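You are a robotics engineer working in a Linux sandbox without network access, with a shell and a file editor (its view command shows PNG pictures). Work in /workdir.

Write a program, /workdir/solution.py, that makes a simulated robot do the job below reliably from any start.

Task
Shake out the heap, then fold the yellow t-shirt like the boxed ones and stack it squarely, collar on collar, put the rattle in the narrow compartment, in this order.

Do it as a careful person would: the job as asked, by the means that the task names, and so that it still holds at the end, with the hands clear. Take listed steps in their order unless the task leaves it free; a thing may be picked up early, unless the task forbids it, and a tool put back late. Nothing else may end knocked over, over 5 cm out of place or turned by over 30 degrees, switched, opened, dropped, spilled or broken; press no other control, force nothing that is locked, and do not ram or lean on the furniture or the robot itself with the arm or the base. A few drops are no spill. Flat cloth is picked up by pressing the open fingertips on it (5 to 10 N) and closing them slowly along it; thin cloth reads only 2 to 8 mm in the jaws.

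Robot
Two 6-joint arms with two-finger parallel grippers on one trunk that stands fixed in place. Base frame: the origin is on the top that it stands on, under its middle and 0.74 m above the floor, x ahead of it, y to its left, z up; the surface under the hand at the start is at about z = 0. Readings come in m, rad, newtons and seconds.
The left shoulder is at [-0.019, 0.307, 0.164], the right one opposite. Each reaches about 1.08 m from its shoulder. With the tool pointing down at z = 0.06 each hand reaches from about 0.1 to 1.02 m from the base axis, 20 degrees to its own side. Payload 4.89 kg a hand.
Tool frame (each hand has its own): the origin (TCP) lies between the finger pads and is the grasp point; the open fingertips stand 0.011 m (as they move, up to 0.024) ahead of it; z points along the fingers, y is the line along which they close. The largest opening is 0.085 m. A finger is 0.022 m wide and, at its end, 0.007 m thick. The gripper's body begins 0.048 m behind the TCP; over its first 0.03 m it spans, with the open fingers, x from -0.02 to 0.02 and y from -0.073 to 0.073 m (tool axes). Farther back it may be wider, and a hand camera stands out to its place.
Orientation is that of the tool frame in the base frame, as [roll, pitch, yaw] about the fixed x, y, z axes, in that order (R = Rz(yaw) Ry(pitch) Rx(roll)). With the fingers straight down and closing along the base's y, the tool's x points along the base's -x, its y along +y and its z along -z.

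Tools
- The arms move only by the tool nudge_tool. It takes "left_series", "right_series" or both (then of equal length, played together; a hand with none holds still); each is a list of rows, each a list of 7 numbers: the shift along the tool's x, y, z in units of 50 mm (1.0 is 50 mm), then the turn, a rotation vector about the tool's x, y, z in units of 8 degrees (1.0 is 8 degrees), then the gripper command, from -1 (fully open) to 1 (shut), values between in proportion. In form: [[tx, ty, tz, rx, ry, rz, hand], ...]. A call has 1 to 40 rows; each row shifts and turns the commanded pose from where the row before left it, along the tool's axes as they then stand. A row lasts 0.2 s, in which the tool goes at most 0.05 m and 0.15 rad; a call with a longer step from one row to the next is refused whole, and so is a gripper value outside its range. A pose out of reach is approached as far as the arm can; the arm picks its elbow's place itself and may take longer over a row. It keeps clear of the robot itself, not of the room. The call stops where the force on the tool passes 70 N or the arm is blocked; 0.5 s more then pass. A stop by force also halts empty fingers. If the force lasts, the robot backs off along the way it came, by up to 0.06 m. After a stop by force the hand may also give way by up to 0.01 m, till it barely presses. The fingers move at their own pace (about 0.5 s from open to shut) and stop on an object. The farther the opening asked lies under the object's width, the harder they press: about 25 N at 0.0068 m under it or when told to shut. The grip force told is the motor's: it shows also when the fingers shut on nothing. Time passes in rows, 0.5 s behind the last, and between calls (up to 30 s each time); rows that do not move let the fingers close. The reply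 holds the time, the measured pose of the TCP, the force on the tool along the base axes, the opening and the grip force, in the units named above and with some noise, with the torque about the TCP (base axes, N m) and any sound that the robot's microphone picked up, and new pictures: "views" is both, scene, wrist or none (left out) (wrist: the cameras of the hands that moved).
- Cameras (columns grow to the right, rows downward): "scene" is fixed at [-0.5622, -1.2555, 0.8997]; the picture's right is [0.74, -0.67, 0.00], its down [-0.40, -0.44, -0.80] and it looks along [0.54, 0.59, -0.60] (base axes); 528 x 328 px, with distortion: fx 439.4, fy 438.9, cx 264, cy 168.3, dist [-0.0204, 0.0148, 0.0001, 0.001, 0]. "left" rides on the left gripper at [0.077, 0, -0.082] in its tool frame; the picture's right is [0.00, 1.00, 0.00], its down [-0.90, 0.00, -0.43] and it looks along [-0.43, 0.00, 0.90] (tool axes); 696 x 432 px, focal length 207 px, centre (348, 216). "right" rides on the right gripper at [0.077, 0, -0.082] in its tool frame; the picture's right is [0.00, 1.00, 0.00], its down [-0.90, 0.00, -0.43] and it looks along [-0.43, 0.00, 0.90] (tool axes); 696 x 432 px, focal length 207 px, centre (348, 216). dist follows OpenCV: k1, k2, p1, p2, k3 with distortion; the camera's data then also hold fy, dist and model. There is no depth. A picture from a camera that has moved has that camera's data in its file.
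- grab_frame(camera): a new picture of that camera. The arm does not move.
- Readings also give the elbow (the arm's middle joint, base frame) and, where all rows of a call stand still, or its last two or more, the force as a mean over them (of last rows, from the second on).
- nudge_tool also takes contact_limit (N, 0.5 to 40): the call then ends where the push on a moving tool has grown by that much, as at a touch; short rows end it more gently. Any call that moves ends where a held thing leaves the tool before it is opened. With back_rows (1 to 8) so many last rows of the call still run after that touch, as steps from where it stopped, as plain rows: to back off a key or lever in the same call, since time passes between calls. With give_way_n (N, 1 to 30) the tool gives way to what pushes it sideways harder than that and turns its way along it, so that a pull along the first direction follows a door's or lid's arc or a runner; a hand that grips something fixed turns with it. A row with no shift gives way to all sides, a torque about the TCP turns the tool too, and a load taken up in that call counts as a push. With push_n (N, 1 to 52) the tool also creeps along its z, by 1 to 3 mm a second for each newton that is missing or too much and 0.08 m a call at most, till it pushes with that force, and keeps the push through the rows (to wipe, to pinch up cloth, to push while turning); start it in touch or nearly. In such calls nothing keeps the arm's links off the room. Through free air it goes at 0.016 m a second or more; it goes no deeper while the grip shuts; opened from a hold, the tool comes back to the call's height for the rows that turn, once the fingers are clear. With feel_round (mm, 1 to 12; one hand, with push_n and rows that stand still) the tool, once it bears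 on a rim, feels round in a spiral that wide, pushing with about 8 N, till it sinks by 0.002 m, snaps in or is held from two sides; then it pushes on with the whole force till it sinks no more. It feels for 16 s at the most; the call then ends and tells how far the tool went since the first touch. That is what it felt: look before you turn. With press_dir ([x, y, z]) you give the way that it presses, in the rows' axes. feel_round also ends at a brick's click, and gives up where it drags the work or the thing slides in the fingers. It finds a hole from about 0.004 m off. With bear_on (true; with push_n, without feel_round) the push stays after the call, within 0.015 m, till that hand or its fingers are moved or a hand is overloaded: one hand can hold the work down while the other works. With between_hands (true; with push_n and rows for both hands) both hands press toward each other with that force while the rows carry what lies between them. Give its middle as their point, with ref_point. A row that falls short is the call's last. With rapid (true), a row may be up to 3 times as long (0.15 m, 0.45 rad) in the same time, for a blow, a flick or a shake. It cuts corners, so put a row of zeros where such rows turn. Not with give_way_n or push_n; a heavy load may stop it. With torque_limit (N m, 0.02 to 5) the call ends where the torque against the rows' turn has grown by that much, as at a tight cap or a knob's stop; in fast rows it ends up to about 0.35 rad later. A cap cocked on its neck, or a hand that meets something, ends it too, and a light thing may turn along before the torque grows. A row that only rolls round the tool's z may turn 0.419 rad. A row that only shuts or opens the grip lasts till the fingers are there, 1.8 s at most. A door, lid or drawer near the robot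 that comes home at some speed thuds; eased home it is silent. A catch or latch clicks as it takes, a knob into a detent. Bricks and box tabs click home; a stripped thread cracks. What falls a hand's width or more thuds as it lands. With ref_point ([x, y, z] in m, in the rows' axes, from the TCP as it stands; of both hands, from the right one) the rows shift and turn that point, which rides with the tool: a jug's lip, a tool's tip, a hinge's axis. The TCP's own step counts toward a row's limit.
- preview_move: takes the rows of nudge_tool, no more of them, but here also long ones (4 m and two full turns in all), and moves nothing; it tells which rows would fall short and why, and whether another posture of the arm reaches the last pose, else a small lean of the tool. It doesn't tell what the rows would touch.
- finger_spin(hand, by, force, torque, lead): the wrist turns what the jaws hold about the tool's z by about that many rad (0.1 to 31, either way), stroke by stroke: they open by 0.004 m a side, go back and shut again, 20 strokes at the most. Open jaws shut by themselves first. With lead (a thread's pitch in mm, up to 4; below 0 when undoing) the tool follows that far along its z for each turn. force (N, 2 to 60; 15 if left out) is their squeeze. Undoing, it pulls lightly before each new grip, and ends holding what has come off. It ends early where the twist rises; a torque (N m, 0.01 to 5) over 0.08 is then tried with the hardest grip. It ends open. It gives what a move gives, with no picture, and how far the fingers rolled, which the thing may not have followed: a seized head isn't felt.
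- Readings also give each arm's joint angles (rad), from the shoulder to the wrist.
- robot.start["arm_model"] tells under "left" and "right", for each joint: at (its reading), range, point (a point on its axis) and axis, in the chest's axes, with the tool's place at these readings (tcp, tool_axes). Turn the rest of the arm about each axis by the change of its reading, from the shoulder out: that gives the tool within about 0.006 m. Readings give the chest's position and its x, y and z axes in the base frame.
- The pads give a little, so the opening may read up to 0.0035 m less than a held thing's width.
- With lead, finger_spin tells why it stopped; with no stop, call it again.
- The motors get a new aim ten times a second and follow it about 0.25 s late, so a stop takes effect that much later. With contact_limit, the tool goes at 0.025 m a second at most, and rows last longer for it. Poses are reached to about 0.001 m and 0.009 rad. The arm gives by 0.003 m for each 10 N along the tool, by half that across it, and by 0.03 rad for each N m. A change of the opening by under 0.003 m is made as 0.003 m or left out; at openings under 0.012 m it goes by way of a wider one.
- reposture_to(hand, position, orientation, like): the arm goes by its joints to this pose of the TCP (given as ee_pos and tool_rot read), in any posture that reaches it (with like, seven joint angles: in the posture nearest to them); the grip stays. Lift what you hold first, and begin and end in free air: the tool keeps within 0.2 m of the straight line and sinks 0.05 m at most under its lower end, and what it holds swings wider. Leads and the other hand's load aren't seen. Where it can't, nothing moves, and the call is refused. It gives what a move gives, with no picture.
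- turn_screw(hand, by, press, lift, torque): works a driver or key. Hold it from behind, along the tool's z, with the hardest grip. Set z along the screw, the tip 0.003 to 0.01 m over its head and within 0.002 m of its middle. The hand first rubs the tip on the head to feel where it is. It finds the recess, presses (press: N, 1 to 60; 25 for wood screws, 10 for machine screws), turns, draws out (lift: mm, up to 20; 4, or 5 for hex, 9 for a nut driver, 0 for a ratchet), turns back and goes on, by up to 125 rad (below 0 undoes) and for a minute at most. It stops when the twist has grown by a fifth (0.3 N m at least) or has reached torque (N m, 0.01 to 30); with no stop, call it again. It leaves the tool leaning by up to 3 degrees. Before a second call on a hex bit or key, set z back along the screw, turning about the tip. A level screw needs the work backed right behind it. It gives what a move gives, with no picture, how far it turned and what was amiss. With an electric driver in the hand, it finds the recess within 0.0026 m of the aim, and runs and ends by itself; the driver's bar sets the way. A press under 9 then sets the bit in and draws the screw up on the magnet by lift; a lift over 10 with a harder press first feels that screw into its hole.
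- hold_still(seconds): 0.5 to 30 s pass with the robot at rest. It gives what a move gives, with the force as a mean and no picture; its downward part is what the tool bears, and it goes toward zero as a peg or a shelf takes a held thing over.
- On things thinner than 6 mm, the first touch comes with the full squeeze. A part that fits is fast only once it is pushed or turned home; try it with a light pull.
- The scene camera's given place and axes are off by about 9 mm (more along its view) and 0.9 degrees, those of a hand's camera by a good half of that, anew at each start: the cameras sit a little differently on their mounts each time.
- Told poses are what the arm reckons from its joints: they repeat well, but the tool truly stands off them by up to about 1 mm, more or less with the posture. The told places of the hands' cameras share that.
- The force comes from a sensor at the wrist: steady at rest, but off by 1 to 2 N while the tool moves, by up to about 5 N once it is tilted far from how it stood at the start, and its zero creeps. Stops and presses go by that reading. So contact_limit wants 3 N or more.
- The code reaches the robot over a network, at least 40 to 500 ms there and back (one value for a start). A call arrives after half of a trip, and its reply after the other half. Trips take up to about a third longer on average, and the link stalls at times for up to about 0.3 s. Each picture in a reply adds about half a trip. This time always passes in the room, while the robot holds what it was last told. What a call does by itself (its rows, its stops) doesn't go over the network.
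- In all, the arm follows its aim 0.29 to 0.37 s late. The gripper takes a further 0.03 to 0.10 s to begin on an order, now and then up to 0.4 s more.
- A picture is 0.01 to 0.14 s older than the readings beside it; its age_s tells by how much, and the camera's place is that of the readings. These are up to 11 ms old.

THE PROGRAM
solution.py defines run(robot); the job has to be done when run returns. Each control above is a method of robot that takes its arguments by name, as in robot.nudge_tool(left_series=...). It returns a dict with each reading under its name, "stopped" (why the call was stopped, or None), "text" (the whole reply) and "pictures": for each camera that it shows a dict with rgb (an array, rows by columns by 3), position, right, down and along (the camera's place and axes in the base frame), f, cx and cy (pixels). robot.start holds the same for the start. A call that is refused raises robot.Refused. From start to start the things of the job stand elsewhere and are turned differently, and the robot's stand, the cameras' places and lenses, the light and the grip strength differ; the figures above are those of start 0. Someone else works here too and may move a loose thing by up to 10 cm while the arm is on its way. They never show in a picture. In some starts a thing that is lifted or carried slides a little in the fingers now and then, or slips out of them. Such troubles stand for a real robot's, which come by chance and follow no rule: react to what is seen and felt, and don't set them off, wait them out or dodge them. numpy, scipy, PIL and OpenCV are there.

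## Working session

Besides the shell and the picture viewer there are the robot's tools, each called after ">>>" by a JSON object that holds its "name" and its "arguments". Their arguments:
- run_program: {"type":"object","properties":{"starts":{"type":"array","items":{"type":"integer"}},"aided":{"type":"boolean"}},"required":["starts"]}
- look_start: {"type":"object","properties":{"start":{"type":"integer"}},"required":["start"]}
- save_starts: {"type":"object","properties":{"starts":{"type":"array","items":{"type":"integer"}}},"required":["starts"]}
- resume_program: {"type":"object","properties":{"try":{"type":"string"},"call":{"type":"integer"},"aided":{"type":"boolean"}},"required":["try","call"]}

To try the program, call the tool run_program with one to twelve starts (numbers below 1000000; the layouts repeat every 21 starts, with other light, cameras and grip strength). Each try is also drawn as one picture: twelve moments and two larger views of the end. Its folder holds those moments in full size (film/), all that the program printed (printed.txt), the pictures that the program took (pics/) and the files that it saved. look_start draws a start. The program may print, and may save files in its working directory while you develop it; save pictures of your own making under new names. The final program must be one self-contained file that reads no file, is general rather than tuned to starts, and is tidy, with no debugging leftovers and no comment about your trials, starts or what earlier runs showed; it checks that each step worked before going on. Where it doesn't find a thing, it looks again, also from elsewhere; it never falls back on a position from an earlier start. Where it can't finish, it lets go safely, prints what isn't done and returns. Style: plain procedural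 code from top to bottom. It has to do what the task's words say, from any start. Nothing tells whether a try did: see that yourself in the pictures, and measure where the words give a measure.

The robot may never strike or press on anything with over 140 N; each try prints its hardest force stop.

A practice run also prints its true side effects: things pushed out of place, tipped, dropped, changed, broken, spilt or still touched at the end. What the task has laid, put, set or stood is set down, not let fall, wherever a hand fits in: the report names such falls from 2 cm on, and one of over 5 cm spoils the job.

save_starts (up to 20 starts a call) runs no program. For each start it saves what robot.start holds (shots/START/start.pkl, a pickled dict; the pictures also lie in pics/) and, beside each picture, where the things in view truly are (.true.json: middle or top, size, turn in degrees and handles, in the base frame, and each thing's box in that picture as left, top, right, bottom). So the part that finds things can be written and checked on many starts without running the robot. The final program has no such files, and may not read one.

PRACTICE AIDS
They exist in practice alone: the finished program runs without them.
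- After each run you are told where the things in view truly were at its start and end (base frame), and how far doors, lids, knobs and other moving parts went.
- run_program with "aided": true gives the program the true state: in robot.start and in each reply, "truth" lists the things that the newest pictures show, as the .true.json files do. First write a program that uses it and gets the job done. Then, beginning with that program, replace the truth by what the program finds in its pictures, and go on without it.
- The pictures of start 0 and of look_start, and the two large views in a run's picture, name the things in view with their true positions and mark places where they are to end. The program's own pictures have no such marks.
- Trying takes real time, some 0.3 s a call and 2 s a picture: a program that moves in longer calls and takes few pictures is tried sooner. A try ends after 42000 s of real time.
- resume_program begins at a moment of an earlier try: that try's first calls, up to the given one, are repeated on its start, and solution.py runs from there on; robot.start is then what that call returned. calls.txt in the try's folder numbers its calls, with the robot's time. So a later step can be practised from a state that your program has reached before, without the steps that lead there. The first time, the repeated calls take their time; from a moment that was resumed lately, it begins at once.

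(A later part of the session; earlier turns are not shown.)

```bash
cd /workdir; cat src/d_rattle.py; cat dev/hooks.py dev/e9.py dev/e6.py dev/mk.sh dev/dry.py dev/big.py dev/show.py dev/off.py
```

```text
# ---------------------------------------------------------------- putting the rattle away

OPEN_TABLE = np.array([0.33, -0.10])
RATTLE_VIEWS = [("right", (0.24, -0.06), 0.22, 0, (-20, 0)), ("left", (0.22, 0.12), 0.22, 0, (-20, 0)),
                ("right", (0.14, -0.13), 0.20, 30, (-15, 0)), ("right", (0.42, -0.30), 0.29, 0, (0, 0)),
                ("right", (0.40, -0.65), 0.29, 0, (-10, 0)), ("right", (0.16, -0.74), 0.25, 0, (-15, 0)),
                ("left", (0.45, 0.22), 0.29, 0, (0, 0))]


def see_rattle():
    for hand, *view in RATTLE_VIEWS:
        if route({hand: at(*view, WIDE)}):
            rattle = find_rattle(*look_from({hand: at(*view, WIDE)}))
            if rattle:
                return rattle
    raise Trouble("the rattle is not in sight")


def over_compartment(pile):
    """Pictures of the narrow compartment, from one place after another."""
    place = on_shirt(pile, pile["length"] + 0.054, 0.0)
    for shift, lean in (((0.09, -0.03), (-15, 0)), ((0.08, -0.09), (-15, 10)), ((0.14, -0.03), (-20, 0))):
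        view = {"right": at(place + shift, 0.22, 0, lean, WIDE)}
        if route(view):
            yield look_from(view)[0]


def see_compartment(pile):
    for picture in over_compartment(pile):
        compartment = find_compartment(picture, pile)
        if compartment:
            return compartment
    raise Trouble("the narrow compartment is not in sight")


def beside_rattle(point, yaw, pitch, roll, back=0.0, **rest):
    """The waypoint with the fingers round a point of the rattle, or that far back from it; the rattle lies along yaw."""
    axes = turn([0, 0, np.radians(yaw)]) @ turn([np.radians(roll), 0, 0]) @ turn([0, np.radians(pitch), 0]) @ UPRIGHT
    tips = point + (0.009 - back) * axes[:, 2]
    return at(tips[:2], tips[2], *attitude(axes, yaw), **rest)


def rattle_plans(rattle, compartment, pile):
    """Ways to carry the rattle: straight to the compartment or, where that can't be done, out onto the open table."""
    def plan(hand, shift, yaw, pitch, roll, goal, goal_yaw, goal_roll, via):
        point = rattle["middle"] + np.r_[shift * rattle["axis"], 0]
        out, clear = point + (0.04, 0, 0.03), np.r_[max(point[0], 0.22), point[1], max(point[2] + 0.05, 0.08)]
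        opening = 0.06 if shift else 0.04
        return {"hand": hand, "stays": hand == "right" and len(via) > 0, "width": BALL if shift else 0.012,
                "hover": beside_rattle(point, yaw, pitch, roll, 0.075, grip=WIDE),
                "reach": [beside_rattle(point, yaw, pitch, roll, 0.045, grip=opening), beside_rattle(point, yaw, pitch, roll, pace=0.02)],
                "carry": [beside_rattle(out, yaw, pitch, roll, pace=0.025), beside_rattle(clear, yaw, pitch, roll)]
                + [beside_rattle(place, yaw + (goal_yaw - yaw) * part, pitch, 0) for place, part in via]
                + [beside_rattle(goal, goal_yaw, pitch, goal_roll, back) for back in (0.14 if via else 0.06, 0.012)],
                "lower": [beside_rattle(goal, goal_yaw, pitch, goal_roll, -0.012, pace=0.003)],
                "leave": [at(grip=opening - 0.01), beside_rattle(goal, goal_yaw, pitch, goal_roll, 0.14, pace=0.03)]}

    facing = heading(rattle["axis"])
    toward_pile = -pile["axis"]
    via = [(np.r_[0.37, -0.28, 0.16], 0.4), (np.r_[0.31, -0.64, 0.17], 0.8)]
    for pitch in (0, 15, -15, 28, -28):
        for yaw in yaws_for("right", facing + 90):
            for goal_yaw in yaws_for("right", heading(compartment["axis"]) + 90):
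                goal = np.r_[compartment["middle"], 0.004 + BALL / 2]
                roll = 12 * np.sign(across(along(goal_yaw)) @ toward_pile)
                yield plan("right", 0.0, yaw, pitch, 0, goal, goal_yaw, roll, via)
    if np.linalg.norm(rattle["middle"][:2] - OPEN_TABLE) > 0.05:
        ball = BALLS_APART / 2
        ways = [(shift, twist, pitch, roll) for shift, twists in ((0.0, [0]), (ball, [0, 25, -25]), (-ball, [0, 25, -25]))
                for twist in twists for pitch in (0, 15, -15, 28, -28) + (42, -42) * (shift != 0) for roll in (0, 14, -14)]
        for shift, twist, pitch, roll in sorted(ways, key=lambda way: np.abs(way) @ (800, 1, 1, 2)):
            for hand in HANDS if rattle["middle"][1] > 0 else HANDS[::-1]:
                for yaw in yaws_for(hand, facing + twist + 90):
                    yield plan(hand, shift, yaw, pitch, roll, np.r_[OPEN_TABLE, BALL / 2], np.clip(yaw, -60, 60), roll, [])


def carry_rattle(rattle, compartment, pile):
    """Takes the rattle one stage on. Tells where it is seen instead, if not where expected, and whether it has arrived."""
    best = None
    for plan in rattle_plans(rattle, compartment, pile):
        hand = plan["hand"]
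        found = route({hand: plan["hover"]}, {hand: plan["reach"] + plan["carry"] + plan["lower"] + plan["leave"]})
        if found and (best is None or found[1] > best[1] + 0.002) and in_reach(chain(found[0], {hand: plan["reach"] + plan["carry"][:2]})):
            best = (*found, plan)
        if best and best[1] > 0.008:
            break
    if best is None:
        raise Trouble("no clear way to the rattle")
    way, _, plan = best
    hand = plan["hand"]
    move(way)
    seen = find_rattle(take_picture(hand))
    if seen is None or np.linalg.norm(seen["middle"] - rattle["middle"]) > 0.006 or abs(seen["axis"] @ rattle["axis"]) < 0.99:
        return seen, False
    move({hand: plan["reach"] + [at(grip=plan["width"] - 0.01)]})
    if abs(S["width"][hand] - plan["width"]) > 0.007:
        raise Trouble("the fingers missed the rattle")
    move({hand: plan["carry"]})
    if S["width"][hand] < plan["width"] - 0.007:
        raise Trouble("the rattle slipped from the fingers")
    move({hand: plan["lower"]}, contact_limit=4.0)
    move({hand: plan["leave"]})
    return None, plan["stays"]


def rattle_is_in(compartment, pile):
    for picture in over_compartment(pile):
        rattle = find_rattle(picture)
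        if rattle:
            u, v = in_shirt({"origin": compartment["middle"], "axis": compartment["axis"]}, rattle["middle"][:2])
            return abs(u) < compartment["length"] / 2 and abs(v) < 0.03 and rattle["middle"][2] < 0.04
    return False


def put_rattle_away(pile):
    compartment, rattle = see_compartment(pile), None
    for _ in range(12):
        try:
            rattle, arrived = carry_rattle(rattle or see_rattle(), compartment, pile)
        except Trouble as trouble:
            print("Trying again:", trouble)
            rattle, arrived = None, S["pose"]["right"][1] < -0.55
            set_down()
        if arrived and rattle_is_in(compartment, pile):
            return
    raise Trouble("the rattle would not go into its compartment")
# ---------------------------------------------------------------- development hooks
import time, pickle, traceback
np.set_printoptions(precision=3, suppress=True, linewidth=200)
D = {"n": 0}
def print(*a):
    with open("log.txt", "a") as f: f.write(" ".join(str(x) for x in a) + "\n")
def spy(robot):
    for name in ("nudge_tool", "grab_frame"):
        pass
class Spy:
    def __init__(s, robot):
        s.r = robot; s.Refused = robot.Refused; s.start = dict(robot.start); D["truth"] = s.start.get("truth"); D["t"] = s.start.get("t", 0); D["call"] = 0
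        if "arm_model" not in s.start:
            o = pickle.load(open("/workdir/shots/0/start.pkl", "rb")); s.start["arm_model"] = o["arm_model"]; s.start.setdefault("chest position", o["chest position"])
    def nudge_tool(s, **kw):
        t0 = time.time(); r = s.r.nudge_tool(**kw); D["call"] += 1
        hs = [h for h in HANDS if h + "_series" in kw]
        print("%3d move %2d rows t=%.1f dt=%.1f real %.0f" % (D["call"], len(kw[hs[0] + "_series"]), r["t"], r["t"] - D["t"], time.time() - t0),
              *["%s %s w=%.4f F=%s" % (h[0], np.array(r[h + "_ee_pos"]), r[h + "_width"], r[h + "_force"]) for h in hs], (r["stopped"] or "")[:110])
        if "sound" in r["text"] or "heard" in r["text"]: print("      ", [l for l in r["text"].split("\n") if "sound" in l or "heard" in l])
        D["t"] = r["t"]
        return r
    def grab_frame(s, **kw):
        r = s.r.grab_frame(**kw); D["call"] += 1
        if r.get("truth"): D["truth"] = r["truth"]
        return r
    def __getattr__(s, k): return getattr(s.r, k)
def tee():
    for t in D.get("truth") or []:
        if t["name"].startswith("yellow"): return {k: v for k, v in t.items() if k not in ("name", "box")}
def save(name, **kw):
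    D["n"] += 1
    pickle.dump({**kw, "truth": D.get("truth"), "wall": S["wall"], "call": D["call"], "pose": dict(S["pose"])}, open("p%03d_%s.pkl" % (D["n"], name), "wb"))
def slim(pictures): return [{**p, "free": p["free"].astype(np.float16)} for p in pictures]
_find_cloth, _find_pile, _first_clear = find_cloth, find_pile, first_clear
def find_cloth(pictures, z=0.005):
    c = _find_cloth(pictures, z); save("cloth", pictures=slim(pictures), z=z)
    print("  p%03d cloth" % D["n"], None if c is None else "size %.4f whole %s print %d" % (c["size"], c["whole"], len(c["print"])), tee())
    return c
def find_pile(pictures):
    c = _find_pile(pictures); save("pile", pictures=slim(pictures)); print("  p%03d pile" % D["n"], c, [t for t in D.get("truth") or [] if "narrow" in t["name"]]); return c
def first_clear(plans):
    t0 = time.process_time(); p = _first_clear(plans); print("  plan room %.3f cpu %.1f" % (p["room"], time.process_time() - t0), {h: v[:7] for h, v in p["spots"].items()}, p.get("lean", ""), p.get("way_to_lay", "")); return p
def shows(sh): return "score %.2f front %s " % (sh["score"], sh["front_up"]) + " ".join("%s %.1f/%.1f" % (k[:3], *sh["shows"][k]) for k in ("collar", "shoulder", "sleeve", "cuff", "side", "hem"))
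def peek(*cams):
    for c in cams: save(c, pic=S["robot"].grab_frame(camera=c)["pictures"][c])
    print("  peek p%03d" % D["n"], tee())
def start_no():
    return [0.573, 0.552, 0.553, 0.579, 0.559, 0.52, 0.483, 0.504, 0.572, 0.548, 0.56, 0.545].index(round(tee()["centre"][0], 3))
_find_rattle, _find_compartment = find_rattle, find_compartment
def true(name): return [{k: v for k, v in t.items() if k in ("centre", "top", "yaw", "tilt")} for t in D.get("truth") or [] if name in t["name"]]
def find_rattle(picture):
    r = _find_rattle(picture); save("rattle", pic=slim([picture])[0]); print("  p%03d rattle" % D["n"], r and (r["middle"], round(heading(r["axis"]))), true("rattle")); return r
def find_compartment(picture, pile):
    r = _find_compartment(picture, pile); save("comp", pic=slim([picture])[0], pile=pile); print("  p%03d comp" % D["n"], r, true("narrow")); return r
def start_no():
    import os
    return int(os.getcwd().split("start")[-1])
_next_hold, _lies_flat = next_hold, lies_flat
def next_hold(cloth, shirt, holds):
    h = _next_hold(cloth, shirt, holds); print("HOLD", h, "|", shows(shirt)); return h
def stage(*a): print("STAGE t=%.0f" % D["t"], *a)
def run(robot):
    global TWIST, EASE, OVER, SHAKES
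    begin(Spy(robot)); i = start_no() % 100
    TWIST = [0, 25, 45][i % 3]; EASE = [0.0, 0.01][i % 2]; OVER = [0.065, 0.045][i // 2 % 2]; SHAKES = 6; collar = i in (1, 5, 6, 8)
    print("VARIANT twist", TWIST, "ease", EASE, "over", OVER, "collar", collar)
    pile = None
    try:
        pictures = look_from(OVER_SIDES); S["wall"] = find_wall(pictures[0]) - 0.003; print("wall", S["wall"])
        pile = see_pile()
        cloth = see_cloth(look_at(find_cloth(pictures)["inside"].mean(0)))
        cloth, shirt = shake_out(cloth)
        stage("flat", shows(shirt))
        for side in (1, -1):
            fold_side(cloth, shirt, side, pile["width"] / 2 + 0.001)
            cloth = see_cloth(); shirt = follow_shirt(cloth, shirt)
        strip = rectangle(cloth, shirt["axis"]); stage("strip", strip, shirt)
        if collar:
            try:
                fold_collar(cloth, strip, 0.226)
                axis = -strip["axis"]; place = on_shirt(strip, 0.335, 0.0)
            except Trouble as t:
                print("collar failed", t); set_down(); collar = False; cloth = see_cloth(); strip = rectangle(cloth, shirt["axis"])
        if not collar:
            fold_hem(cloth, strip, 0.228)
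            cloth = see_cloth(look_at(on_shirt(strip, 0.115, 0.0)), 0.012); pack = rectangle(cloth, strip["axis"]); stage("pack", pack)
            turn_over(cloth, pack)
            axis = -pack["axis"]; place = (S["pose"]["left"] + S["pose"]["right"])[:2] / 2 + 0.13 * pack["axis"]
        cloth = see_cloth(look_at(place), 0.012); pack = rectangle(cloth, axis); stage("front up", pack)
        stack(pack, pile)
        c = on_shirt(pile, 0.115, 0.0)
        cloth = see_cloth(look_from({"right": at(c + (0.10, 0), 0.22, 0, (-20, 0), WIDE)}), 0.058)
        stage("stacked", rectangle(cloth, pile["axis"]), pile)
        peek("scene")
    except Exception:
        print(traceback.format_exc())
    try:
        set_down()
        put_rattle_away(pile); stage("rattle in")
        travel({})
    except Exception:
        print(traceback.format_exc())
_move = move
def move(path, **o):
    r = _move(path, **o)
    if D.get("watch") and any(S["pose"][h][6] < 0.01 for h in HANDS): peek(*D["watch"])
    return r
def run(robot):
    begin(Spy(robot)); S["wall"] = 0.742
    pile = {'origin': np.array([0.346, -0.688]), 'axis': np.array([-1.0, 0.017]), 'length': 0.213, 'width': 0.175, 'top': 0.046}
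    try:
        cloth = see_cloth(look_at(np.array([0.585, -0.047])), 0.015); pack = rectangle(cloth, np.array([-1.0, 0.0])); print("pack", pack)
        turn_over(cloth, pack)
        cloth = see_cloth(look_at(on_shirt(pack, 0.33, 0.0)), 0.015); pack = rectangle(cloth, -pack["axis"]); print("pack", pack)
        D["watch"] = ["right", "scene"]
        stack(pack, pile)
        c = on_shirt(pile, 0.115, 0.0)
        see_cloth(look_from({"right": at(c + (0.09, 0), 0.22, 0, (-20, 0), WIDE)}), 0.06)
        peek("scene")
    except Exception:
        print(traceback.format_exc())
cd /workdir; cat src/[a-y]_*.py dev/hooks.py dev/$1.py > solution.py
# kinematics-only dry run of the steps on drawn shirts
exec(open('/workdir/dev/off.py').read())
class Dry(Rb):
    def __init__(s, st):
        Rb.__init__(s, st); s.r=dict(s.start); s.t=0; s.rows=0
    def nudge_tool(s, views='none', rapid=False, **kw):
        r=dict(s.r)
        for h in HANDS:
            rows=kw.get(h+'_series')
            if not rows: continue
            assert len(rows)<=40
            p=np.array(r[h+'_ee_pos']); R=Rotation.from_euler('xyz',r[h+'_tool_rot']).as_matrix(); q=np.array(r[h+'_joint angles'])
            for w in rows:
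                w=np.array(w); k=3 if rapid else 1
                assert np.linalg.norm(w[:3])<=k+1e-6 and np.linalg.norm(w[3:6])*np.radians(8)<=0.15*k+1e-6 and abs(w[6])<=1,w
                p=p+R@w[:3]*0.05; R=R@turn(w[3:6]*np.radians(8)); S['tool'][h]=(p,R); q2=angles_for(h,q,measured_pose(h)); assert q2 is not None,('reach',h,p); q=q2
            r[h+'_ee_pos']=list(p); r[h+'_tool_rot']=list(Rotation.from_matrix(R).as_euler('xyz')); r[h+'_joint angles']=list(q); r[h+'_width']=max(0.004,(1-w[6])/2*0.085); n=len(rows)
            r[h+'_force']=[0,0,8 if p[2]<0.04 else 0]
        s.t+=0.2*n+0.9; s.r=r; r['stopped']=None; return r
def drawn(poly):
    area=(-0.1,-1.0,0.75,0.56); m=np.zeros((567,1040),np.uint8)
    cv2.fillPoly(m,[np.int32(((np.array(poly)-area[:2])/PIXEL)[:,::-1])],1); c=shape_of(m>0,area); c['print']=[]; c['whole']=True; return c
def drawn_shirt(o,a):
    sh={'origin':np.array(o,float),'axis':along(a),'front_up':False}; return drawn(on_shirt(sh,*pattern()[0].T)),sh
_fc=first_clear
def first_clear(plans):
    t0=time.time(); p=_fc(plans); print('   room %.3f cpu %.1f'%(p['room'],time.time()-t0),{h:v[:6] for h,v in p['spots'].items()},p.get('lean',''),p.get('way_to_lay',''), {h:v[-1][:6] for h,v in row_poses(p['path']).items()} if 0 else ''); return p
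def tryit(name,f,*a):
    t=S['robot'].t; print(name)
    try: f(*a); print('   sim %.0f'%(S['robot'].t-t))
    except Trouble as e: print('   TROUBLE',e)
def why(path):
    rows, angles = row_poses(path), dict(S["angles"]); balls = {hand: arm_balls(hand, angles[hand]) for hand in HANDS}; least=(1,'')
    for i in range(len(next(iter(rows.values())))):
        for hand in rows:
            q=angles[hand]; angles[hand] = angles_for(hand, q, rows[hand][i])
            if angles[hand] is None: return 'reach %s %s from %s'%(hand,rows[hand][i],q)
            b=balls[hand] = arm_balls(hand, angles[hand]); g=[room_gap(x[None]) for x in b]; k=np.argmin(g)
            least=min(least,(g[k],'room %s ball %d %s at %s'%(hand,k,b[k],rows[hand][i])))
            least=min(least,(gap_between(b[:6],b[-6:])-0.01,'self %s at %s'%(hand,rows[hand][i])))
        l, r = balls["left"][:, None], balls["right"][None]
        d=np.linalg.norm(l[..., :3] - r[..., :3], axis=2) - l[..., 3] - r[..., 3]-0.01
        least=min(least,(d.min(),'arms %s at %s'%(np.unravel_index(d.argmin(),d.shape),[rows[h][i][:6] for h in rows])))
    return '%.3f %s'%least
_cl=clearance; VERB=[0]
def clearance(path):
    c=_cl(path)
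    if VERB[0]>0 and c<0.012: VERB[0]-=1; print('     ',why(path))
    return c
def layout(st):
    th=[t for f in glob.glob(f'/workdir/shots/{st}/pics/*.true.json') for t in json.load(open(f))['things']]
    n=[t for t in th if 'narrow' in t['name']]; r=[t for t in th if t['name']=='rattle']
    if not n: return None,r
    a=wrap(n[0]['yaw']+90,180); pc=np.array(n[0]['top'][:2])+0.173*along(a)
    return {'origin':pc+along(a)*0.115,'axis':-along(a),'length':0.229,'width':0.189,'top':0.046,'c':pc,'a':a,'comp':np.array(n[0]['top'][:2])},r
# big.py out cols scale files... : tight, enlarged views from above
exec(open('/workdir/dev/off.py').read())
out,cols,sc=sys.argv[1],int(sys.argv[2]),float(sys.argv[3]); ims=[]
for f in sys.argv[4:]:
    d=pickle.load(open(f,'rb')); S['wall']=d['wall']
    if 'pic' in d:
        im=d['pic']['rgb'].copy()
        if 'scene' in f:
            t=[t for t in d['truth'] if t['name'].startswith('yellow')][0]['centre']; c=(project(d['pic'],t)+100).astype(int)
            im=cv2.resize(np.pad(im,((100,100),(100,100),(0,0)))[c[1]-70:c[1]+70,c[0]-70:c[0]+70],None,fx=2*sc,fy=2*sc,interpolation=cv2.INTER_CUBIC)
        label(im,f[5:]); ims.append(im); continue
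    P=d['pictures']; z=d.get('z',0.045); c=find_cloth(P,z) if 'z' in d else None
    lo,hi=(c['outline'].min(0)-0.03,c['outline'].max(0)+0.03) if c is not None else ((0.0,-0.95),(0.45,-0.5))
    area=(*lo,*hi); im=cv2.resize(rgb_top(P,area,z),None,fx=sc,fy=sc,interpolation=cv2.INTER_CUBIC)
    px=lambda q:(int((q[1]-area[1])/PIXEL*sc),int((q[0]-area[0])/PIXEL*sc))
    if not os.environ.get('RAW'):
        for th in d.get('truth') or []:
            if th['name'].startswith('yellow'):
                for q,col in zip(th['own_corners']+[th['neck']],[(0,0,255),(0,160,255),(255,0,0),(255,0,255),(0,200,0)]): cv2.circle(im,px(q),4,col,1)
    for g in np.arange(-1,1,0.05):
        cv2.line(im,(px((0,g))[0],0),(px((0,g))[0],5),(0,0,0)); cv2.line(im,(0,px((g,0))[1]),(5,px((g,0))[1]),(0,0,0))
    label(im,f[5:-4],18); ims.append(im)
sheet(out,ims,cols,1)
# show.py out cols scale files... : views from above with outline, pattern and truth
exec(open('/workdir/dev/off.py').read())
out,cols,sc=sys.argv[1],int(sys.argv[2]),float(sys.argv[3]); ims=[]
for f in sys.argv[4:]:
    d=pickle.load(open(f,'rb')); S['wall']=d['wall']
    if 'pic' in d: im=d['pic']['rgb'].copy(); label(im,f[5:]); ims.append(im); continue
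    P=d['pictures']; z=d.get('z',0.045); c=find_cloth(P,z) if 'z' in d else None
    area=(0.14,-0.36,0.74,0.30)
    if c is None or c['inside'][:,1].mean()<-0.45 or c['size']<0.05 and os.environ.get('Z'):
        m=c['inside'].mean(0) if c is not None else np.array([0.22,-0.72]); area=(m[0]-0.2,m[1]-0.22,m[0]+0.2,m[1]+0.22)
    im=rgb_top(P,area,z); t=''
    if c is not None and not os.environ.get('RAW'):
        sh=read_shirt(c); t='%.2f %s a=%.3f'%(sh['score'],'F' if sh['front_up'] else '',c['size'])
        if sh['score']>0.8: dots(im,area,on_shirt(sh,*pattern()[0].T)[::2],(0,0,255))
        dots(im,area,c['outline'][::2],(255,0,0))
    for th in d.get('truth') or []:
        if th['name'].startswith('yellow'):
            for q,col in zip(th['own_corners']+[th['neck']],[(0,0,255),(0,160,255),(255,0,0),(255,0,255),(0,200,0)]): dots(im,area,q[:2],col,3)
    if im.shape[0]<300: im=cv2.resize(im,None,fx=1.5,fy=1.5,interpolation=cv2.INTER_CUBIC)
    label(im,f[5:-4]+' '+t); ims.append(im)
sheet(out,ims,cols,sc)
# offline helpers: load the source parts and feed them saved pictures
import sys, pickle, glob, time, json, os
from PIL import Image
for f in sorted(glob.glob('/workdir/src/[a-y]_*.py')): exec(compile(open(f).read(), f, 'exec'))
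np.set_printoptions(precision=3, suppress=True, linewidth=200)
class Rb:
    class Refused(Exception): pass
    def __init__(s, st): s.start=pickle.load(open(f'/workdir/shots/{st%21 if st%21<20 else 0}/start.pkl','rb'))
    def grab_frame(s, camera): return {'pictures':{camera:s.pic}}
def feed(pic, hand='right'):
    A=np.array([[0,1,0],[-0.9026,0,-0.4305],[-0.4305,0,0.9026]]); B=np.array([pic['right'],pic['down'],pic['along']])
    R=B.T@A; S['tool'][hand]=(pic['position']-R@[0.077,0,-0.082],R); S['robot'].pic=pic
    return take_picture(hand)
def old(f, hand='right'): return feed(pickle.load(open(f,'rb'))['pic'],hand)
def rgb_top(pics, area, z=0.005):
    return np.dstack([blend(pics,[p['rgb'][...,k] for p in pics],area,z)[0] for k in range(3)]).clip(0,255).astype(np.uint8).copy()
def dots(im, area, pts, c, r=0):
    for q in np.atleast_2d(pts): cv2.circle(im,(int(round((q[1]-area[1])/PIXEL)),int(round((q[0]-area[0])/PIXEL))),r,c,1)
def sheet(out, ims, cols, sc=1):
    h=max(i.shape[0] for i in ims); w=max(i.shape[1] for i in ims)
    ims=[np.pad(i,((0,h-i.shape[0]),(0,w-i.shape[1]),(0,0))) for i in ims]
    while len(ims)%cols: ims.append(ims[0]*0)
    im=np.vstack([np.hstack(ims[i:i+cols]) for i in range(0,len(ims),cols)])
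    if sc!=1: im=cv2.resize(im,None,fx=sc,fy=sc,interpolation=cv2.INTER_AREA if sc<1 else cv2.INTER_CUBIC)
    Image.fromarray(im).save(out)
def label(im,t,y=12): cv2.putText(im,t,(3,y),0,0.42,(0,0,160))
def shows(sh): return ' '.join('%s %.1f/%.1f'%(k[:3],*sh['shows'][k]) for k in ('collar','shoulder','sleeve','cuff','side','hem'))
```

```bash
cd /workdir; cat /tmp/t5.py /tmp/t6.py; ls runs; ls runs/018_start207; cat runs/018_start207/calls.txt | cut -c1-150 | head -80
```

```text
exec(open('/workdir/dev/dry.py').read())
for wall,st in ((0.742,0),(0.69,1),(0.69,7),(0.742,5)):
  p,_=layout(st)
  for nm,o,a in (('A',(min(wall-0.125,0.605)+0.065,-0.04),180),('B',(0.19,-0.04),0)):
    print('=====',wall,st,nm,p['c'],p['a'])
    begin(Dry(st)); S['wall']=wall; travel({})
    c,sh=drawn_shirt(o,a)
    for fu in (False,True):
        for e in ('shoulders','hem'):
            sh['front_up']=fu; tryit(e+str(fu),shake_by_edge,c,sh,e); travel(OVER_MIDDLE)
    tryit('side',fold_side,c,sh,1,0.0925); travel(OVER_MIDDLE); tryit('side',fold_side,c,sh,-1,0.0925); travel(OVER_MIDDLE)
    R=lambda sh,u0,u1:drawn(on_shirt(sh,np.array([u0,u1,u1,u0]),np.array([-.092,-.092,.092,.092])))
    tryit('hem',fold_hem,R(sh,0,0.43),sh,0.228); travel(OVER_MIDDLE)
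    tryit('collar',fold_collar,R(sh,0.01,0.43),sh,0.22); travel(OVER_MIDDLE)
    pack={**sh,'length':0.226,'width':0.185}
    tryit('flip',turn_over,R(sh,0,0.226),pack); e=(S['pose']['left']+S['pose']['right'])[:2]/2+0.03*sh['axis']; print('   fold at',e); travel(OVER_MIDDLE)
    pk={'origin':e+sh['axis']*0.215,'axis':-sh['axis'],'length':0.226,'width':0.185}
    tryit('stack',stack,pk,p)
exec(open('/workdir/dev/dry.py').read())
for f in sorted(glob.glob('/workdir/runs/008*/p00[3-9]_cloth.pkl'))+['/workdir/runs/011_start2/p004_cloth.pkl']:
    d=pickle.load(open(f,'rb')); S['wall']=d['wall']; c=find_cloth(d['pictures']); s=read_shirt(c)
    print(f[14:],next_hold(c,s,[]),lies_flat(c,s),s['front_up'])
for st in range(20):
    begin(Dry(st)); w=S['wall']; tryit('%d wall %.3f'%(st,w),travel,OVER_SIDES)
begin(Dry(2)); S['wall']=0.74
d=pickle.load(open('/workdir/runs/008_start2/p003_cloth.pkl','rb')); tryit('one',shake_by_one_end,find_cloth(d['pictures']))
d=pickle.load(open('/workdir/runs/008_start2/p004_cloth.pkl','rb')); tryit('far',shake_by_far_ends,find_cloth(d['pictures']))
d=pickle.load(open('/workdir/runs/008_start2/p005_cloth.pkl','rb')); c=find_cloth(d['pictures'])
for TWIST in (0,25,45): travel(OVER_MIDDLE); tryit('sh',shake_by_edge,c,read_shirt(c),'shoulders')
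d=pickle.load(open('/workdir/runs/008_start0/p005_cloth.pkl','rb')); c=find_cloth(d['pictures']);travel(OVER_MIDDLE); tryit('hem',shake_by_edge,c,read_shirt(c),'hem')
002_start1
003_start0
004_start0
005_start0
005_start1
005_start2
005_start4
006_start0
006_start1
006_start10
006_start11
006_start2
006_start3
006_start4
006_start5
006_start6
006_start7
006_start8
006_start9
007_start0
007_start1
007_start2
007_start3
007_start4
007_start5
008_start0
008_start1
008_start2
008_start3
008_start4
008_start5
009_start2
010_start5
011_start2
012_start2
013_start2
014_start2
015_start2
016_start106
016_start107
016_start111
016_start112
016_start115
016_start116
016_start117
016_start118
016_start120
016_start121
016_start122
016_start125
017_start112
018_start200
018_start201
018_start202
018_start203
018_start204
018_start205
018_start206
018_start207
018_start208
018_start209
018_start210
018_start211
calls.txt
film
film.png
log.txt
p001_pile.pkl
p002_cloth.pkl
p003_cloth.pkl
p004_cloth.pkl
p005_cloth.pkl
p006_cloth.pkl
p007_cloth.pkl
p008_cloth.pkl
p009_cloth.pkl
p010_cloth.pkl
p011_cloth.pkl
p012_scene.pkl
p013_comp.pkl
p014_rattle.pkl
p015_rattle.pkl
p016_rattle.pkl
p017_rattle.pkl
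p018_rattle.pkl
pics
printed.txt
solution.py
1 3.2 s nudge_tool
2 3.5 s grab_frame
3 4.0 s grab_frame
4 6.8 s nudge_tool
5 7.1 s grab_frame
6 9.2 s nudge_tool
7 9.6 s grab_frame
8 12.8 s nudge_tool
9 13.2 s grab_frame
10 19.1 s nudge_tool
11 24.8 s nudge_tool
12 27.4 s nudge_tool
13 34.5 s nudge_tool
14 38.7 s nudge_tool
15 39.0 s grab_frame
16 39.5 s grab_frame
17 43.1 s nudge_tool
18 47.0 s nudge_tool
19 49.7 s nudge_tool
20 52.5 s nudge_tool
21 58.5 s nudge_tool
22 60.9 s nudge_tool
23 61.2 s grab_frame
24 61.7 s grab_frame
25 65.8 s nudge_tool
26 70.1 s nudge_tool
27 72.9 s nudge_tool
28 79.0 s nudge_tool
29 81.6 s nudge_tool
30 81.9 s grab_frame
31 82.4 s grab_frame
32 87.6 s nudge_tool
33 89.8 s nudge_tool
34 93.9 s nudge_tool
35 97.8 s nudge_tool
36 98.1 s grab_frame
37 98.6 s grab_frame
38 104.2 s nudge_tool
39 106.4 s nudge_tool
40 110.6 s nudge_tool
41 114.3 s nudge_tool
42 114.7 s grab_frame
43 115.1 s grab_frame
44 119.8 s nudge_tool
45 121.0 s nudge_tool
46 122.2 s nudge_tool
47 124.5 s nudge_tool
48 129.5 s nudge_tool
49 133.3 s nudge_tool
50 133.6 s grab_frame
51 138.5 s nudge_tool
52 139.7 s nudge_tool
53 142.0 s nudge_tool
54 148.1 s nudge_tool
55 151.9 s nudge_tool
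56 152.2 s grab_frame
57 156.9 s nudge_tool
58 158.4 s nudge_tool
59 159.6 s nudge_tool
60 161.8 s nudge_tool
61 170.7 s nudge_tool
62 178.1 s nudge_tool
63 182.7 s nudge_tool
64 183.0 s grab_frame
65 183.6 s grab_frame
66 185.1 s nudge_tool
67 187.3 s nudge_tool
68 187.6 s grab_frame
69 192.4 s nudge_tool
70 192.7 s grab_frame
71 194.3 s preview_move
72 197.1 s preview_move
73 201.2 s nudge_tool
74 201.5 s grab_frame
75 204.3 s nudge_tool
76 207.4 s nudge_tool
77 209.5 s nudge_tool
78 211.9 s nudge_tool
79 215.0 s nudge_tool
80 215.4 s grab_frame
```

```bash
cd /workdir; cat runs/018_start207/log.txt | cut -c1-260 | head -90; RAW=1 python3 dev/big.py v/a.png 3 1.6 runs/018_start207/p00[5-9]_cloth.pkl runs/018_start207/p01[01]_cloth.pkl
```

```text
VARIANT twist 25 ease 0.01 over 0.045 collar False
  1 move 11 rows t=3.2 dt=3.2 real 8 l [0.43  0.269 0.313] w=0.0853 F=[0.1, -0.5, 0.0] r [ 0.46  -0.62   0.313] w=0.0853 F=[-0.6, 1.6, 0.0] 
wall 0.7344999999999999
  4 move  8 rows t=6.8 dt=3.6 real 7 l [0.421 0.36  0.224] w=0.0853 F=[-0.1, -0.1, 0.2] r [ 0.318 -0.8    0.273] w=0.0853 F=[-0.4, 1.3, -0.2] 
  6 move  5 rows t=9.2 dt=2.4 real 6 l [0.42  0.36  0.224] w=0.0853 F=[-0.4, -0.1, -0.1] r [ 0.318 -0.679  0.273] w=0.0853 F=[0.0, 1.4, 0.2] 
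  p001 pile {'origin': array([ 0.386, -0.777]), 'axis': array([-0.995,  0.099]), 'top': np.float64(0.04700000000000002), 'length': np.float64(0.22658021027284952), 'width': np.float64(0.18659609452660086)} [{'name': 'narrow compartment', 'top': [0.103, -0.742,
  p002 cloth size 0.0317 whole True print 0 {'centre': [0.588, -0.674, 0.028], 'corners': [[0.516, -0.578, 0.013], [0.55, -0.779, 0.011], [0.692, -0.746, 0.007], [0.614, -0.577, 0.038]], 'top_z': 0.073, 'own_corners': [[0.531, -0.643, 0.002], [0.54, -0.734, 0.
  8 move  9 rows t=12.8 dt=3.6 real 7 l [0.42  0.36  0.224] w=0.0853 F=[-0.4, -0.6, -0.2] r [ 0.618 -0.672  0.245] w=0.0853 F=[-1.3, 0.9, -0.4] 
  p003 cloth size 0.0298 whole True print 0 {'centre': [0.588, -0.674, 0.028], 'corners': [[0.516, -0.578, 0.013], [0.55, -0.779, 0.011], [0.692, -0.746, 0.007], [0.614, -0.577, 0.038]], 'top_z': 0.073, 'own_corners': [[0.531, -0.643, 0.002], [0.54, -0.734, 0.
HOLD one end | score 0.48 front False col 0.8/0.9 sho 0.3/0.5 sle 0.1/0.0 cuf 0.0/0.0 sid 0.0/0.0 hem 0.0/0.0
  plan room 0.035 cpu 0.1 {'right': array([  0.537,  -0.586,  -0.003, 120.938,   0.   ,   0.   ,   0.045])}  
 10 move 22 rows t=19.1 dt=6.3 real 48 l [0.421 0.359 0.224] w=0.0853 F=[0.0, -0.2, -0.1] r [ 0.538 -0.587  0.025] w=0.0455 F=[-0.4, 2.6, 9.7] 
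 11 move 24 rows t=24.8 dt=5.7 real 322 r [ 0.346 -0.29   0.481] w=0.0031 F=[0.2, 1.5, -0.9] 
 12 move  8 rows t=27.4 dt=2.6 real 116 r [ 0.35  -0.291  0.484] w=0.0031 F=[-0.6, 0.6, -0.1] 
 13 move 31 rows t=34.5 dt=7.1 real 272 r [ 0.419 -0.279  0.154] w=0.0351 F=[-0.7, 0.6, 0.5] 
 14 move 16 rows t=38.7 dt=4.2 real 11 l [0.43  0.1   0.314] w=0.0853 F=[0.0, 0.4, 0.0] r [ 0.431 -0.18   0.313] w=0.0853 F=[-0.7, 0.6, -0.6] 
  p004 cloth size 0.0617 whole True print 35 {'centre': [0.36, -0.065, 0.013], 'corners': [[0.301, 0.128, 0.011], [0.321, -0.24, 0.003], [0.433, -0.275, 0.015], [0.403, 0.155, 0.005]], 'top_z': 0.039, 'own_corners': [[0.323, -0.044, 0.002], [0.403, 0.155, 0.00
HOLD far ends | score 0.65 front True col 0.5/0.8 sho 0.9/0.0 sle 1.0/0.0 cuf 0.5/0.0 sid 0.0/0.0 hem 0.0/0.0
  plan room 0.022 cpu 0.0 {'left': array([   0.399,    0.131,   -0.003, -115.281,    0.   ,    0.   ,    0.045]), 'right': array([  0.412,  -0.26 ,  -0.003, 120.673,   0.   ,   0.   ,   0.045])} 0 -1
 17 move 10 rows t=43.1 dt=4.4 real 29 l [0.399 0.131 0.024] w=0.0460 F=[-0.5, 0.2, 7.5] r [ 0.414 -0.26   0.023] w=0.0455 F=[-1.7, 1.6, 9.3] 
 18 move 14 rows t=47.0 dt=3.9 real 156 l [0.309 0.158 0.344] w=0.0031 F=[0.0, -0.7, -0.5] r [ 0.309 -0.238  0.343] w=0.0057 F=[-0.8, 0.7, -0.4] 
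 19 move 19 rows t=49.7 dt=2.7 real 133 l [0.31  0.184 0.344] w=0.0031 F=[-0.1, -1.7, -0.1] r [ 0.31  -0.264  0.343] w=0.0057 F=[-0.4, 2.6, 0.0] stopped in row 9 (right hand): the force on the tool changed by as much as was asked; the commanded pose now l
 20 move  9 rows t=52.5 dt=2.8 real 132 l [0.31  0.176 0.344] w=0.0031 F=[0.0, -0.8, 0.2] r [ 0.31  -0.256  0.345] w=0.0057 F=[-1.1, 1.0, 0.0] 
 21 move 25 rows t=58.5 dt=6.0 real 266 l [0.3   0.177 0.154] w=0.0351 F=[-0.3, -0.3, -0.3] r [ 0.299 -0.257  0.154] w=0.0348 F=[-0.3, 0.7, -0.4] 
 22 move  7 rows t=60.9 dt=2.4 real 18 l [0.431 0.099 0.314] w=0.0853 F=[-0.1, -0.2, 0.2] r [ 0.431 -0.18   0.314] w=0.0853 F=[-0.3, 0.9, -1.0] 
  p005 cloth size 0.0887 whole True print 0 {'centre': [0.389, -0.068, 0.006], 'corners': [[0.302, 0.184, 0.019], [0.29, -0.261, 0.039], [0.48, -0.233, 0.002], [0.578, 0.07, 0.007]], 'top_z': 0.047, 'own_corners': [[0.483, -0.051, 0.014], [0.306, 0.187, 0.01],
HOLD shoulders | score 1.31 front False col 1.0/1.0 sho 1.0/1.0 sle 0.9/0.3 cuf 1.0/0.0 sid 0.8/0.0 hem 0.0/0.0
  plan room 0.030 cpu 0.0 {'left': array([   0.547,   -0.046,   -0.003, -129.381,    0.   ,    0.   ,    0.035]), 'right': array([ 0.378, -0.258, -0.003, 50.619,  0.   ,  0.   ,  0.035])} -22 1.0
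 25 move 12 rows t=65.8 dt=4.9 real 45 l [ 0.548 -0.047  0.025] w=0.0356 F=[-0.5, 0.1, 9.0] r [ 0.38  -0.259  0.026] w=0.0356 F=[-1.2, 1.1, 8.0] 
 26 move 17 rows t=70.1 dt=4.3 real 213 l [0.309 0.097 0.423] w=0.0031 F=[-0.5, -0.6, -0.6] r [ 0.309 -0.176  0.423] w=0.0036 F=[-0.1, 1.2, -0.5] 
 27 move  9 rows t=72.9 dt=2.8 real 119 l [0.31  0.097 0.425] w=0.0031 F=[-0.6, -0.7, 0.1] r [ 0.31  -0.177  0.425] w=0.0036 F=[-0.6, 0.9, -0.6] 
 28 move 26 rows t=79.0 dt=6.1 real 400 l [0.605 0.097 0.153] w=0.0351 F=[-0.3, 0.0, -0.2] r [ 0.606 -0.177  0.155] w=0.0348 F=[-0.6, 0.9, -0.8] 
 29 move  8 rows t=81.6 dt=2.6 real 15 l [0.429 0.099 0.313] w=0.0848 F=[0.1, -0.1, 0.1] r [ 0.43  -0.18   0.314] w=0.0853 F=[-0.2, 0.9, -0.2] 
  p006 cloth size 0.1265 whole True print 0 {'centre': [0.457, -0.039, 0.005], 'corners': [[0.234, 0.127, 0.006], [0.236, -0.184, 0.002], [0.606, -0.207, 0.018], [0.6, 0.117, 0.011]], 'top_z': 0.029, 'own_corners': [[0.236, -0.182, 0.013], [0.234, 0.127, 0.006
STAGE t=82 flat score 1.27 front False col 0.8/0.9 sho 1.0/1.0 sle 0.3/0.1 cuf 0.6/0.0 sid 1.0/1.0 hem 0.3/0.2
  plan room 0.027 cpu 0.0 {'left': array([ 0.258, -0.166, -0.003, -1.864,  0.   , -0.   ,  0.028]), 'right': array([ 0.518, -0.203, -0.003, -1.864, -0.   ,  0.   ,  0.028])}  
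 32 move 18 rows t=87.6 dt=6.0 real 78 l [ 0.258 -0.167  0.026] w=0.0283 F=[-1.2, 0.8, 9.8] r [ 0.518 -0.202  0.027] w=0.0289 F=[-2.0, 1.1, 14.3] 
 33 move  6 rows t=89.8 dt=2.2 real 225 l [ 0.259 -0.147  0.042] w=0.0031 F=[0.0, 0.1, -0.4] r [ 0.518 -0.18   0.052] w=0.0047 F=[0.0, 1.4, -0.3] 
 34 move 15 rows t=93.9 dt=4.1 real 303 l [ 0.262 -0.053  0.154] w=0.0247 F=[-0.3, 0.0, -0.6] r [ 0.524 -0.032  0.154] w=0.0244 F=[-0.3, 1.4, -0.7] 
 35 move 14 rows t=97.8 dt=3.9 real 18 l [0.43  0.1   0.314] w=0.0853 F=[-0.2, -0.3, -0.2] r [ 0.43  -0.18   0.313] w=0.0853 F=[0.1, 1.5, -1.2] 
  p007 cloth size 0.1034 whole True print 0 {'centre': [0.458, -0.02, 0.006], 'corners': [[0.233, 0.126, 0.005], [0.237, -0.124, 0.011], [0.637, -0.144, 0.009], [0.6, 0.117, 0.011]], 'top_z': 0.029, 'own_corners': [[0.242, -0.085, 0.014], [0.233, 0.126, 0.005]
  plan room 0.033 cpu 0.0 {'left': array([ 0.524,  0.136, -0.003, -1.842, -0.   ,  0.   ,  0.032]), 'right': array([ 0.268,  0.104, -0.003, -1.842,  0.   , -0.   ,  0.028])}  
 38 move 18 rows t=104.2 dt=6.4 real 134 l [0.525 0.135 0.026] w=0.0328 F=[-1.3, -1.4, 15.2] r [0.268 0.103 0.026] w=0.0281 F=[-2.7, 0.4, 12.9] 
 39 move  6 rows t=106.4 dt=2.2 real 160 l [0.523 0.108 0.057] w=0.0047 F=[-0.2, 0.1, -0.1] r [0.267 0.082 0.043] w=0.0029 F=[0.1, 0.4, -0.9] 
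 40 move 15 rows t=110.6 dt=4.2 real 202 l [ 0.518 -0.071  0.153] w=0.0237 F=[0.0, 0.1, 0.1] r [ 0.263 -0.024  0.154] w=0.0252 F=[-0.9, 0.8, -0.6] 
 41 move 14 rows t=114.3 dt=3.7 real 13 l [0.43  0.1   0.314] w=0.0853 F=[-0.3, -0.2, -0.1] r [ 0.43  -0.179  0.314] w=0.0853 F=[-0.4, 1.6, -0.4] 
  p008 cloth size 0.0765 whole True print 0 {'centre': [0.456, -0.044, 0.008], 'corners': [[0.236, -0.124, 0.011], [0.637, -0.145, 0.009], [0.662, 0.014, 0.002], [0.23, 0.057, 0.003]], 'top_z': 0.035, 'own_corners': [[0.242, -0.086, 0.014], [0.238, 0.009, 0.02
STAGE t=114 strip {'origin': array([ 0.661, -0.049]), 'axis': array([-0.999,  0.038]), 'length': np.float64(0.4294960053303519), 'width': np.float64(0.1863240659008657)} {'origin': array([ 0.661, -0.04 ]), 'axis': array([-1.   , -0.026])}
  plan room 0.023 cpu 0.9 {'left': array([  0.253,   0.03 ,  -0.003, -92.151,  -0.296,  -7.888,   0.035]), 'right': array([ 0.256, -0.098, -0.003, 87.849,  0.296,  7.888,  0.035])}  
 44 move 12 rows t=119.8 dt=5.5 real 42 l [0.254 0.032 0.027] w=0.0351 F=[-4.2, 7.6, 30.6] r [ 0.258 -0.1    0.026] w=0.0369 F=[0.5, -1.1, 17.8] 
 45 move  1 rows t=121.0 dt=1.2 real 54 l [0.254 0.033 0.03 ] w=0.0348 F=[-0.3, 0.0, 0.4] r [ 0.256 -0.1    0.027] w=0.0359 F=[-0.4, 0.3, 7.1] 
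 46 move  1 rows t=122.2 dt=1.2 real 44 l [0.254 0.033 0.029] w=0.0348 F=[-0.2, -1.0, 3.7] 
 47 move  7 rows t=124.5 dt=2.3 real 114 l [0.292 0.033 0.092] w=0.0044 F=[0.0, 0.1, -0.3] r [ 0.294 -0.102  0.09 ] w=0.0073 F=[-1.1, 0.3, -0.2] 
 48 move 19 rows t=129.5 dt=5.0 real 263 l [0.641 0.021 0.154] w=0.0244 F=[0.2, 0.0, -0.3] r [ 0.627 -0.116  0.153] w=0.0244 F=[-0.4, 0.9, -1.0] 
 49 move 14 rows t=133.3 dt=3.8 real 23 l [0.42  0.36  0.222] w=0.0853 F=[0.4, -0.1, 0.0] r [ 0.57  -0.044  0.244] w=0.0853 F=[-0.3, 1.3, -0.8] 
  p009 cloth size 0.0397 whole True print 0 {'centre': [0.536, -0.047, 0.013], 'corners': [[0.439, -0.141, 0.012], [0.634, -0.145, 0.009], [0.662, 0.015, 0.002], [0.447, 0.054, 0.019]], 'top_z': 0.052, 'own_corners': [[0.63, -0.095, 0.009], [0.646, -0.009, 0.0
STAGE t=133 pack {'origin': array([ 0.659, -0.05 ]), 'axis': array([-1.   ,  0.027]), 'length': np.float64(0.21792220021621467), 'width': np.float64(0.19507870950888778)}
  plan room 0.023 cpu 0.0 {'left': array([  0.458,   0.019,  -0.003, -91.53 ,  -0.211,  -7.917,   0.035]), 'right': array([ 0.453, -0.109, -0.003, 88.47 ,  0.211,  7.917,  0.035])}  
 51 move 18 rows t=138.5 dt=5.2 real 94 l [0.461 0.022 0.029] w=0.0377 F=[4.5, 0.0, 17.0] r [ 0.456 -0.112  0.029] w=0.0372 F=[3.6, -0.9, 17.2] 
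 52 move  1 rows t=139.7 dt=1.2 real 82 l [0.459 0.022 0.028] w=0.0377 F=[1.8, 0.3, 8.9] r [ 0.455 -0.112  0.029] w=0.0364 F=[2.1, 0.0, 12.5] 
 53 move  6 rows t=142.0 dt=2.3 real 132 l [0.464 0.022 0.059] w=0.0068 F=[0.4, -0.1, -0.6] r [ 0.46  -0.112  0.059] w=0.0073 F=[-0.1, 1.0, -0.9] 
 54 move 26 rows t=148.1 dt=6.1 real 201 l [0.486 0.022 0.155] w=0.0299 F=[-0.1, 0.1, -0.2] r [ 0.48  -0.112  0.154] w=0.0296 F=[-1.0, 1.1, -1.1] 
 55 move 14 rows t=151.9 dt=3.8 real 12 l [0.419 0.359 0.223] w=0.0853 F=[-0.2, 0.0, 0.1] r [ 0.376 -0.042  0.243] w=0.0853 F=[-0.2, 0.8, -0.7] 
  p010 cloth size 0.0452 whole True print 1093 {'centre': [0.368, -0.039, 0.016], 'corners': [[0.252, -0.12, 0.005], [0.453, -0.141, 0.02], [0.459, 0.051, 0.033], [0.243, 0.038, 0.002]], 'top_z': 0.041, 'own_corners': [[0.311, -0.098, 0.002], [0.3, 0.034, 0.00
STAGE t=152 front up {'origin': array([ 0.236, -0.03 ]), 'axis': array([ 0.998, -0.058]), 'length': np.float64(0.23976961437421285), 'width': np.float64(0.2033905247012241)}
  plan room 0.035 cpu 0.0 {'right': array([  0.457,  -0.043,   0.017,  86.697, -34.942,   2.016,   0.055])}  
 57 move 17 rows t=156.9 dt=5.0 real 12 l [0.421 0.36  0.224] w=0.0853 F=[-0.4, 0.3, -0.1] r [ 0.471 -0.043  0.037] w=0.0551 F=[-0.1, 2.3, -0.8] 
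 58 move  1 rows t=158.4 dt=1.5 real 4 r [ 0.472 -0.043  0.035] w=0.0556 F=[0.6, 3.1, 2.2] 
 59 move  1 rows t=159.6 dt=1.2 real 4 r [ 0.473 -0.043  0.032] w=0.0559 F=[1.3, 1.9, 3.0] 
 60 move  6 rows t=161.8 dt=2.2 real 58 r [ 0.479 -0.044  0.054] w=0.0036 F=[-0.1, 1.5, -1.2] 
 61 move 40 rows t=170.7 dt=8.9 real 392 r [ 0.511 -0.935  0.112] w=0.0036 F=[-1.2, 0.6, 0.0] 
 62 move 32 rows t=178.1 dt=7.4 real 197 r [ 0.127 -0.752  0.169] w=0.0299 F=[-0.7, 0.3, 0.5] 
 63 move 17 rows t=182.7 dt=4.6 real 10 l [0.421 0.36  0.224] w=0.0853 F=[-0.1, 0.5, 0.1] r [ 0.379 -0.766  0.244] w=0.0853 F=[-0.7, 1.0, -0.4] 
  p011 cloth size 0.0280 whole True print 200 {'centre': [0.259, -0.772, 0.065], 'corners': [[0.148, -0.732, 0.066], [0.161, -0.847, 0.057], [0.362, -0.842, 0.062], [0.369, -0.686, 0.05]], 'top_z': 0.097, 'own_corners': [[0.331, -0.763, 0.055], [0.349, -0.817,
STAGE t=183 stacked {'origin': array([ 0.385, -0.779]), 'axis': array([-1.   , -0.018]), 'length': np.float64(0.23880693727268976), 'width': np.float64(0.13137672855363325)} {'origin': array([ 0.386, -0.777]), 'axis': array([-0.995,  0.099]), 'top': np.float64
  peek p012 {'centre': [0.259, -0.772, 0.065], 'corners': [[0.148, -0.732, 0.066], [0.161, -0.847, 0.057], [0.362, -0.842, 0.062], [0.369, -0.686, 0.05]], 'top_z': 0.097, 'own_corners': [[0.331, -0.763, 0.055], [0.349, -0.817, 0.054], [0.265, -0.739, 0.091], [
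 66 move  2 rows t=185.1 dt=2.4 real 3 l [0.421 0.36  0.224] w=0.0853 F=[-0.3, 0.2, 0.1] r [ 0.379 -0.766  0.244] w=0.0853 F=[-1.1, 1.3, -0.6] 
 67 move  6 rows t=187.3 dt=2.2 real 4 l [0.419 0.36  0.224] w=0.0853 F=[-0.1, 0.1, 0.0] r [ 0.202 -0.779  0.243] w=0.0853 F=[0.3, 1.3, -0.6] 
  p013 comp {'middle': array([ 0.105, -0.731]), 'axis': array([0.121, 0.993]), 'length': np.float64(0.20400000000000018)} [{'top': [0.103, -0.742, 0.004], 'yaw': -97.0}]
 69 move 18 rows t=192.4 dt=5.1 real 9 l [0.42  0.36  0.224] w=0.0853 F=[-0.3, -0.2, 0.1] r [ 0.248 -0.059  0.244] w=0.0853 F=[0.1, 1.9, -1.6] 
  p014 rattle (array([0.103, 0.039, 0.016]), -87) [{'centre': [0.103, 0.037, 0.016], 'yaw': -86.0, 'tilt': 0}]
 71 move 16 rows t=201.2 dt=8.8 real 10 l [0.42  0.359 0.224] w=0.0853 F=[-0.1, -0.1, 0.3] r [0.101 0.078 0.106] w=0.0853 F=[-0.5, -0.1, -0.1] 
  p015 rattle (array([0.103, 0.039, 0.016]), -87) [{'centre': [0.103, 0.037, 0.016], 'yaw': -86.0, 'tilt': 0}]
 73 move  5 rows t=204.3 dt=3.1 real 9 r [0.101 0.077 0.031] w=0.0317 F=[-0.1, 0.6, 0.0] 
 74 move 11 rows t=207.4 dt=3.1 real 12 r [ 0.33  -0.101  0.042] w=0.0317 F=[0.2, 1.1, -0.5] 
 75 move  8 rows t=209.5 dt=2.1 real 8 r [ 0.33  -0.099  0.031] w=0.0317 F=[-0.5, 1.2, -0.3] stopped in row 6 (right hand): the force on the tool changed by as much as was asked; the commanded pose now l
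 76 move  6 rows t=211.9 dt=2.4 real 6 r [ 0.33  -0.1    0.171] w=0.0504 F=[0.1, 0.4, -0.3] 
 77 move 11 rows t=215.0 dt=3.1 real 7 l [0.42  0.36  0.224] w=0.0853 F=[0.0, -0.1, 0.0] r [ 0.248 -0.06   0.243] w=0.0853 F=[-0.7, 1.0, -1.1] 
  p016 rattle (array([ 0.309, -0.133,  0.016]), -122) [{'centre': [0.31, -0.134, 0.016], 'yaw': -120.0, 'tilt': 0}]
 79 move 11 rows t=219.2 dt=4.2 real 7 l [0.42  0.36  0.224] w=0.0853 F=[-0.1, 0.0, 0.0] r [ 0.31  -0.133  0.105] w=0.0853 F=[-1.1, 1.0, 0.0] 
```

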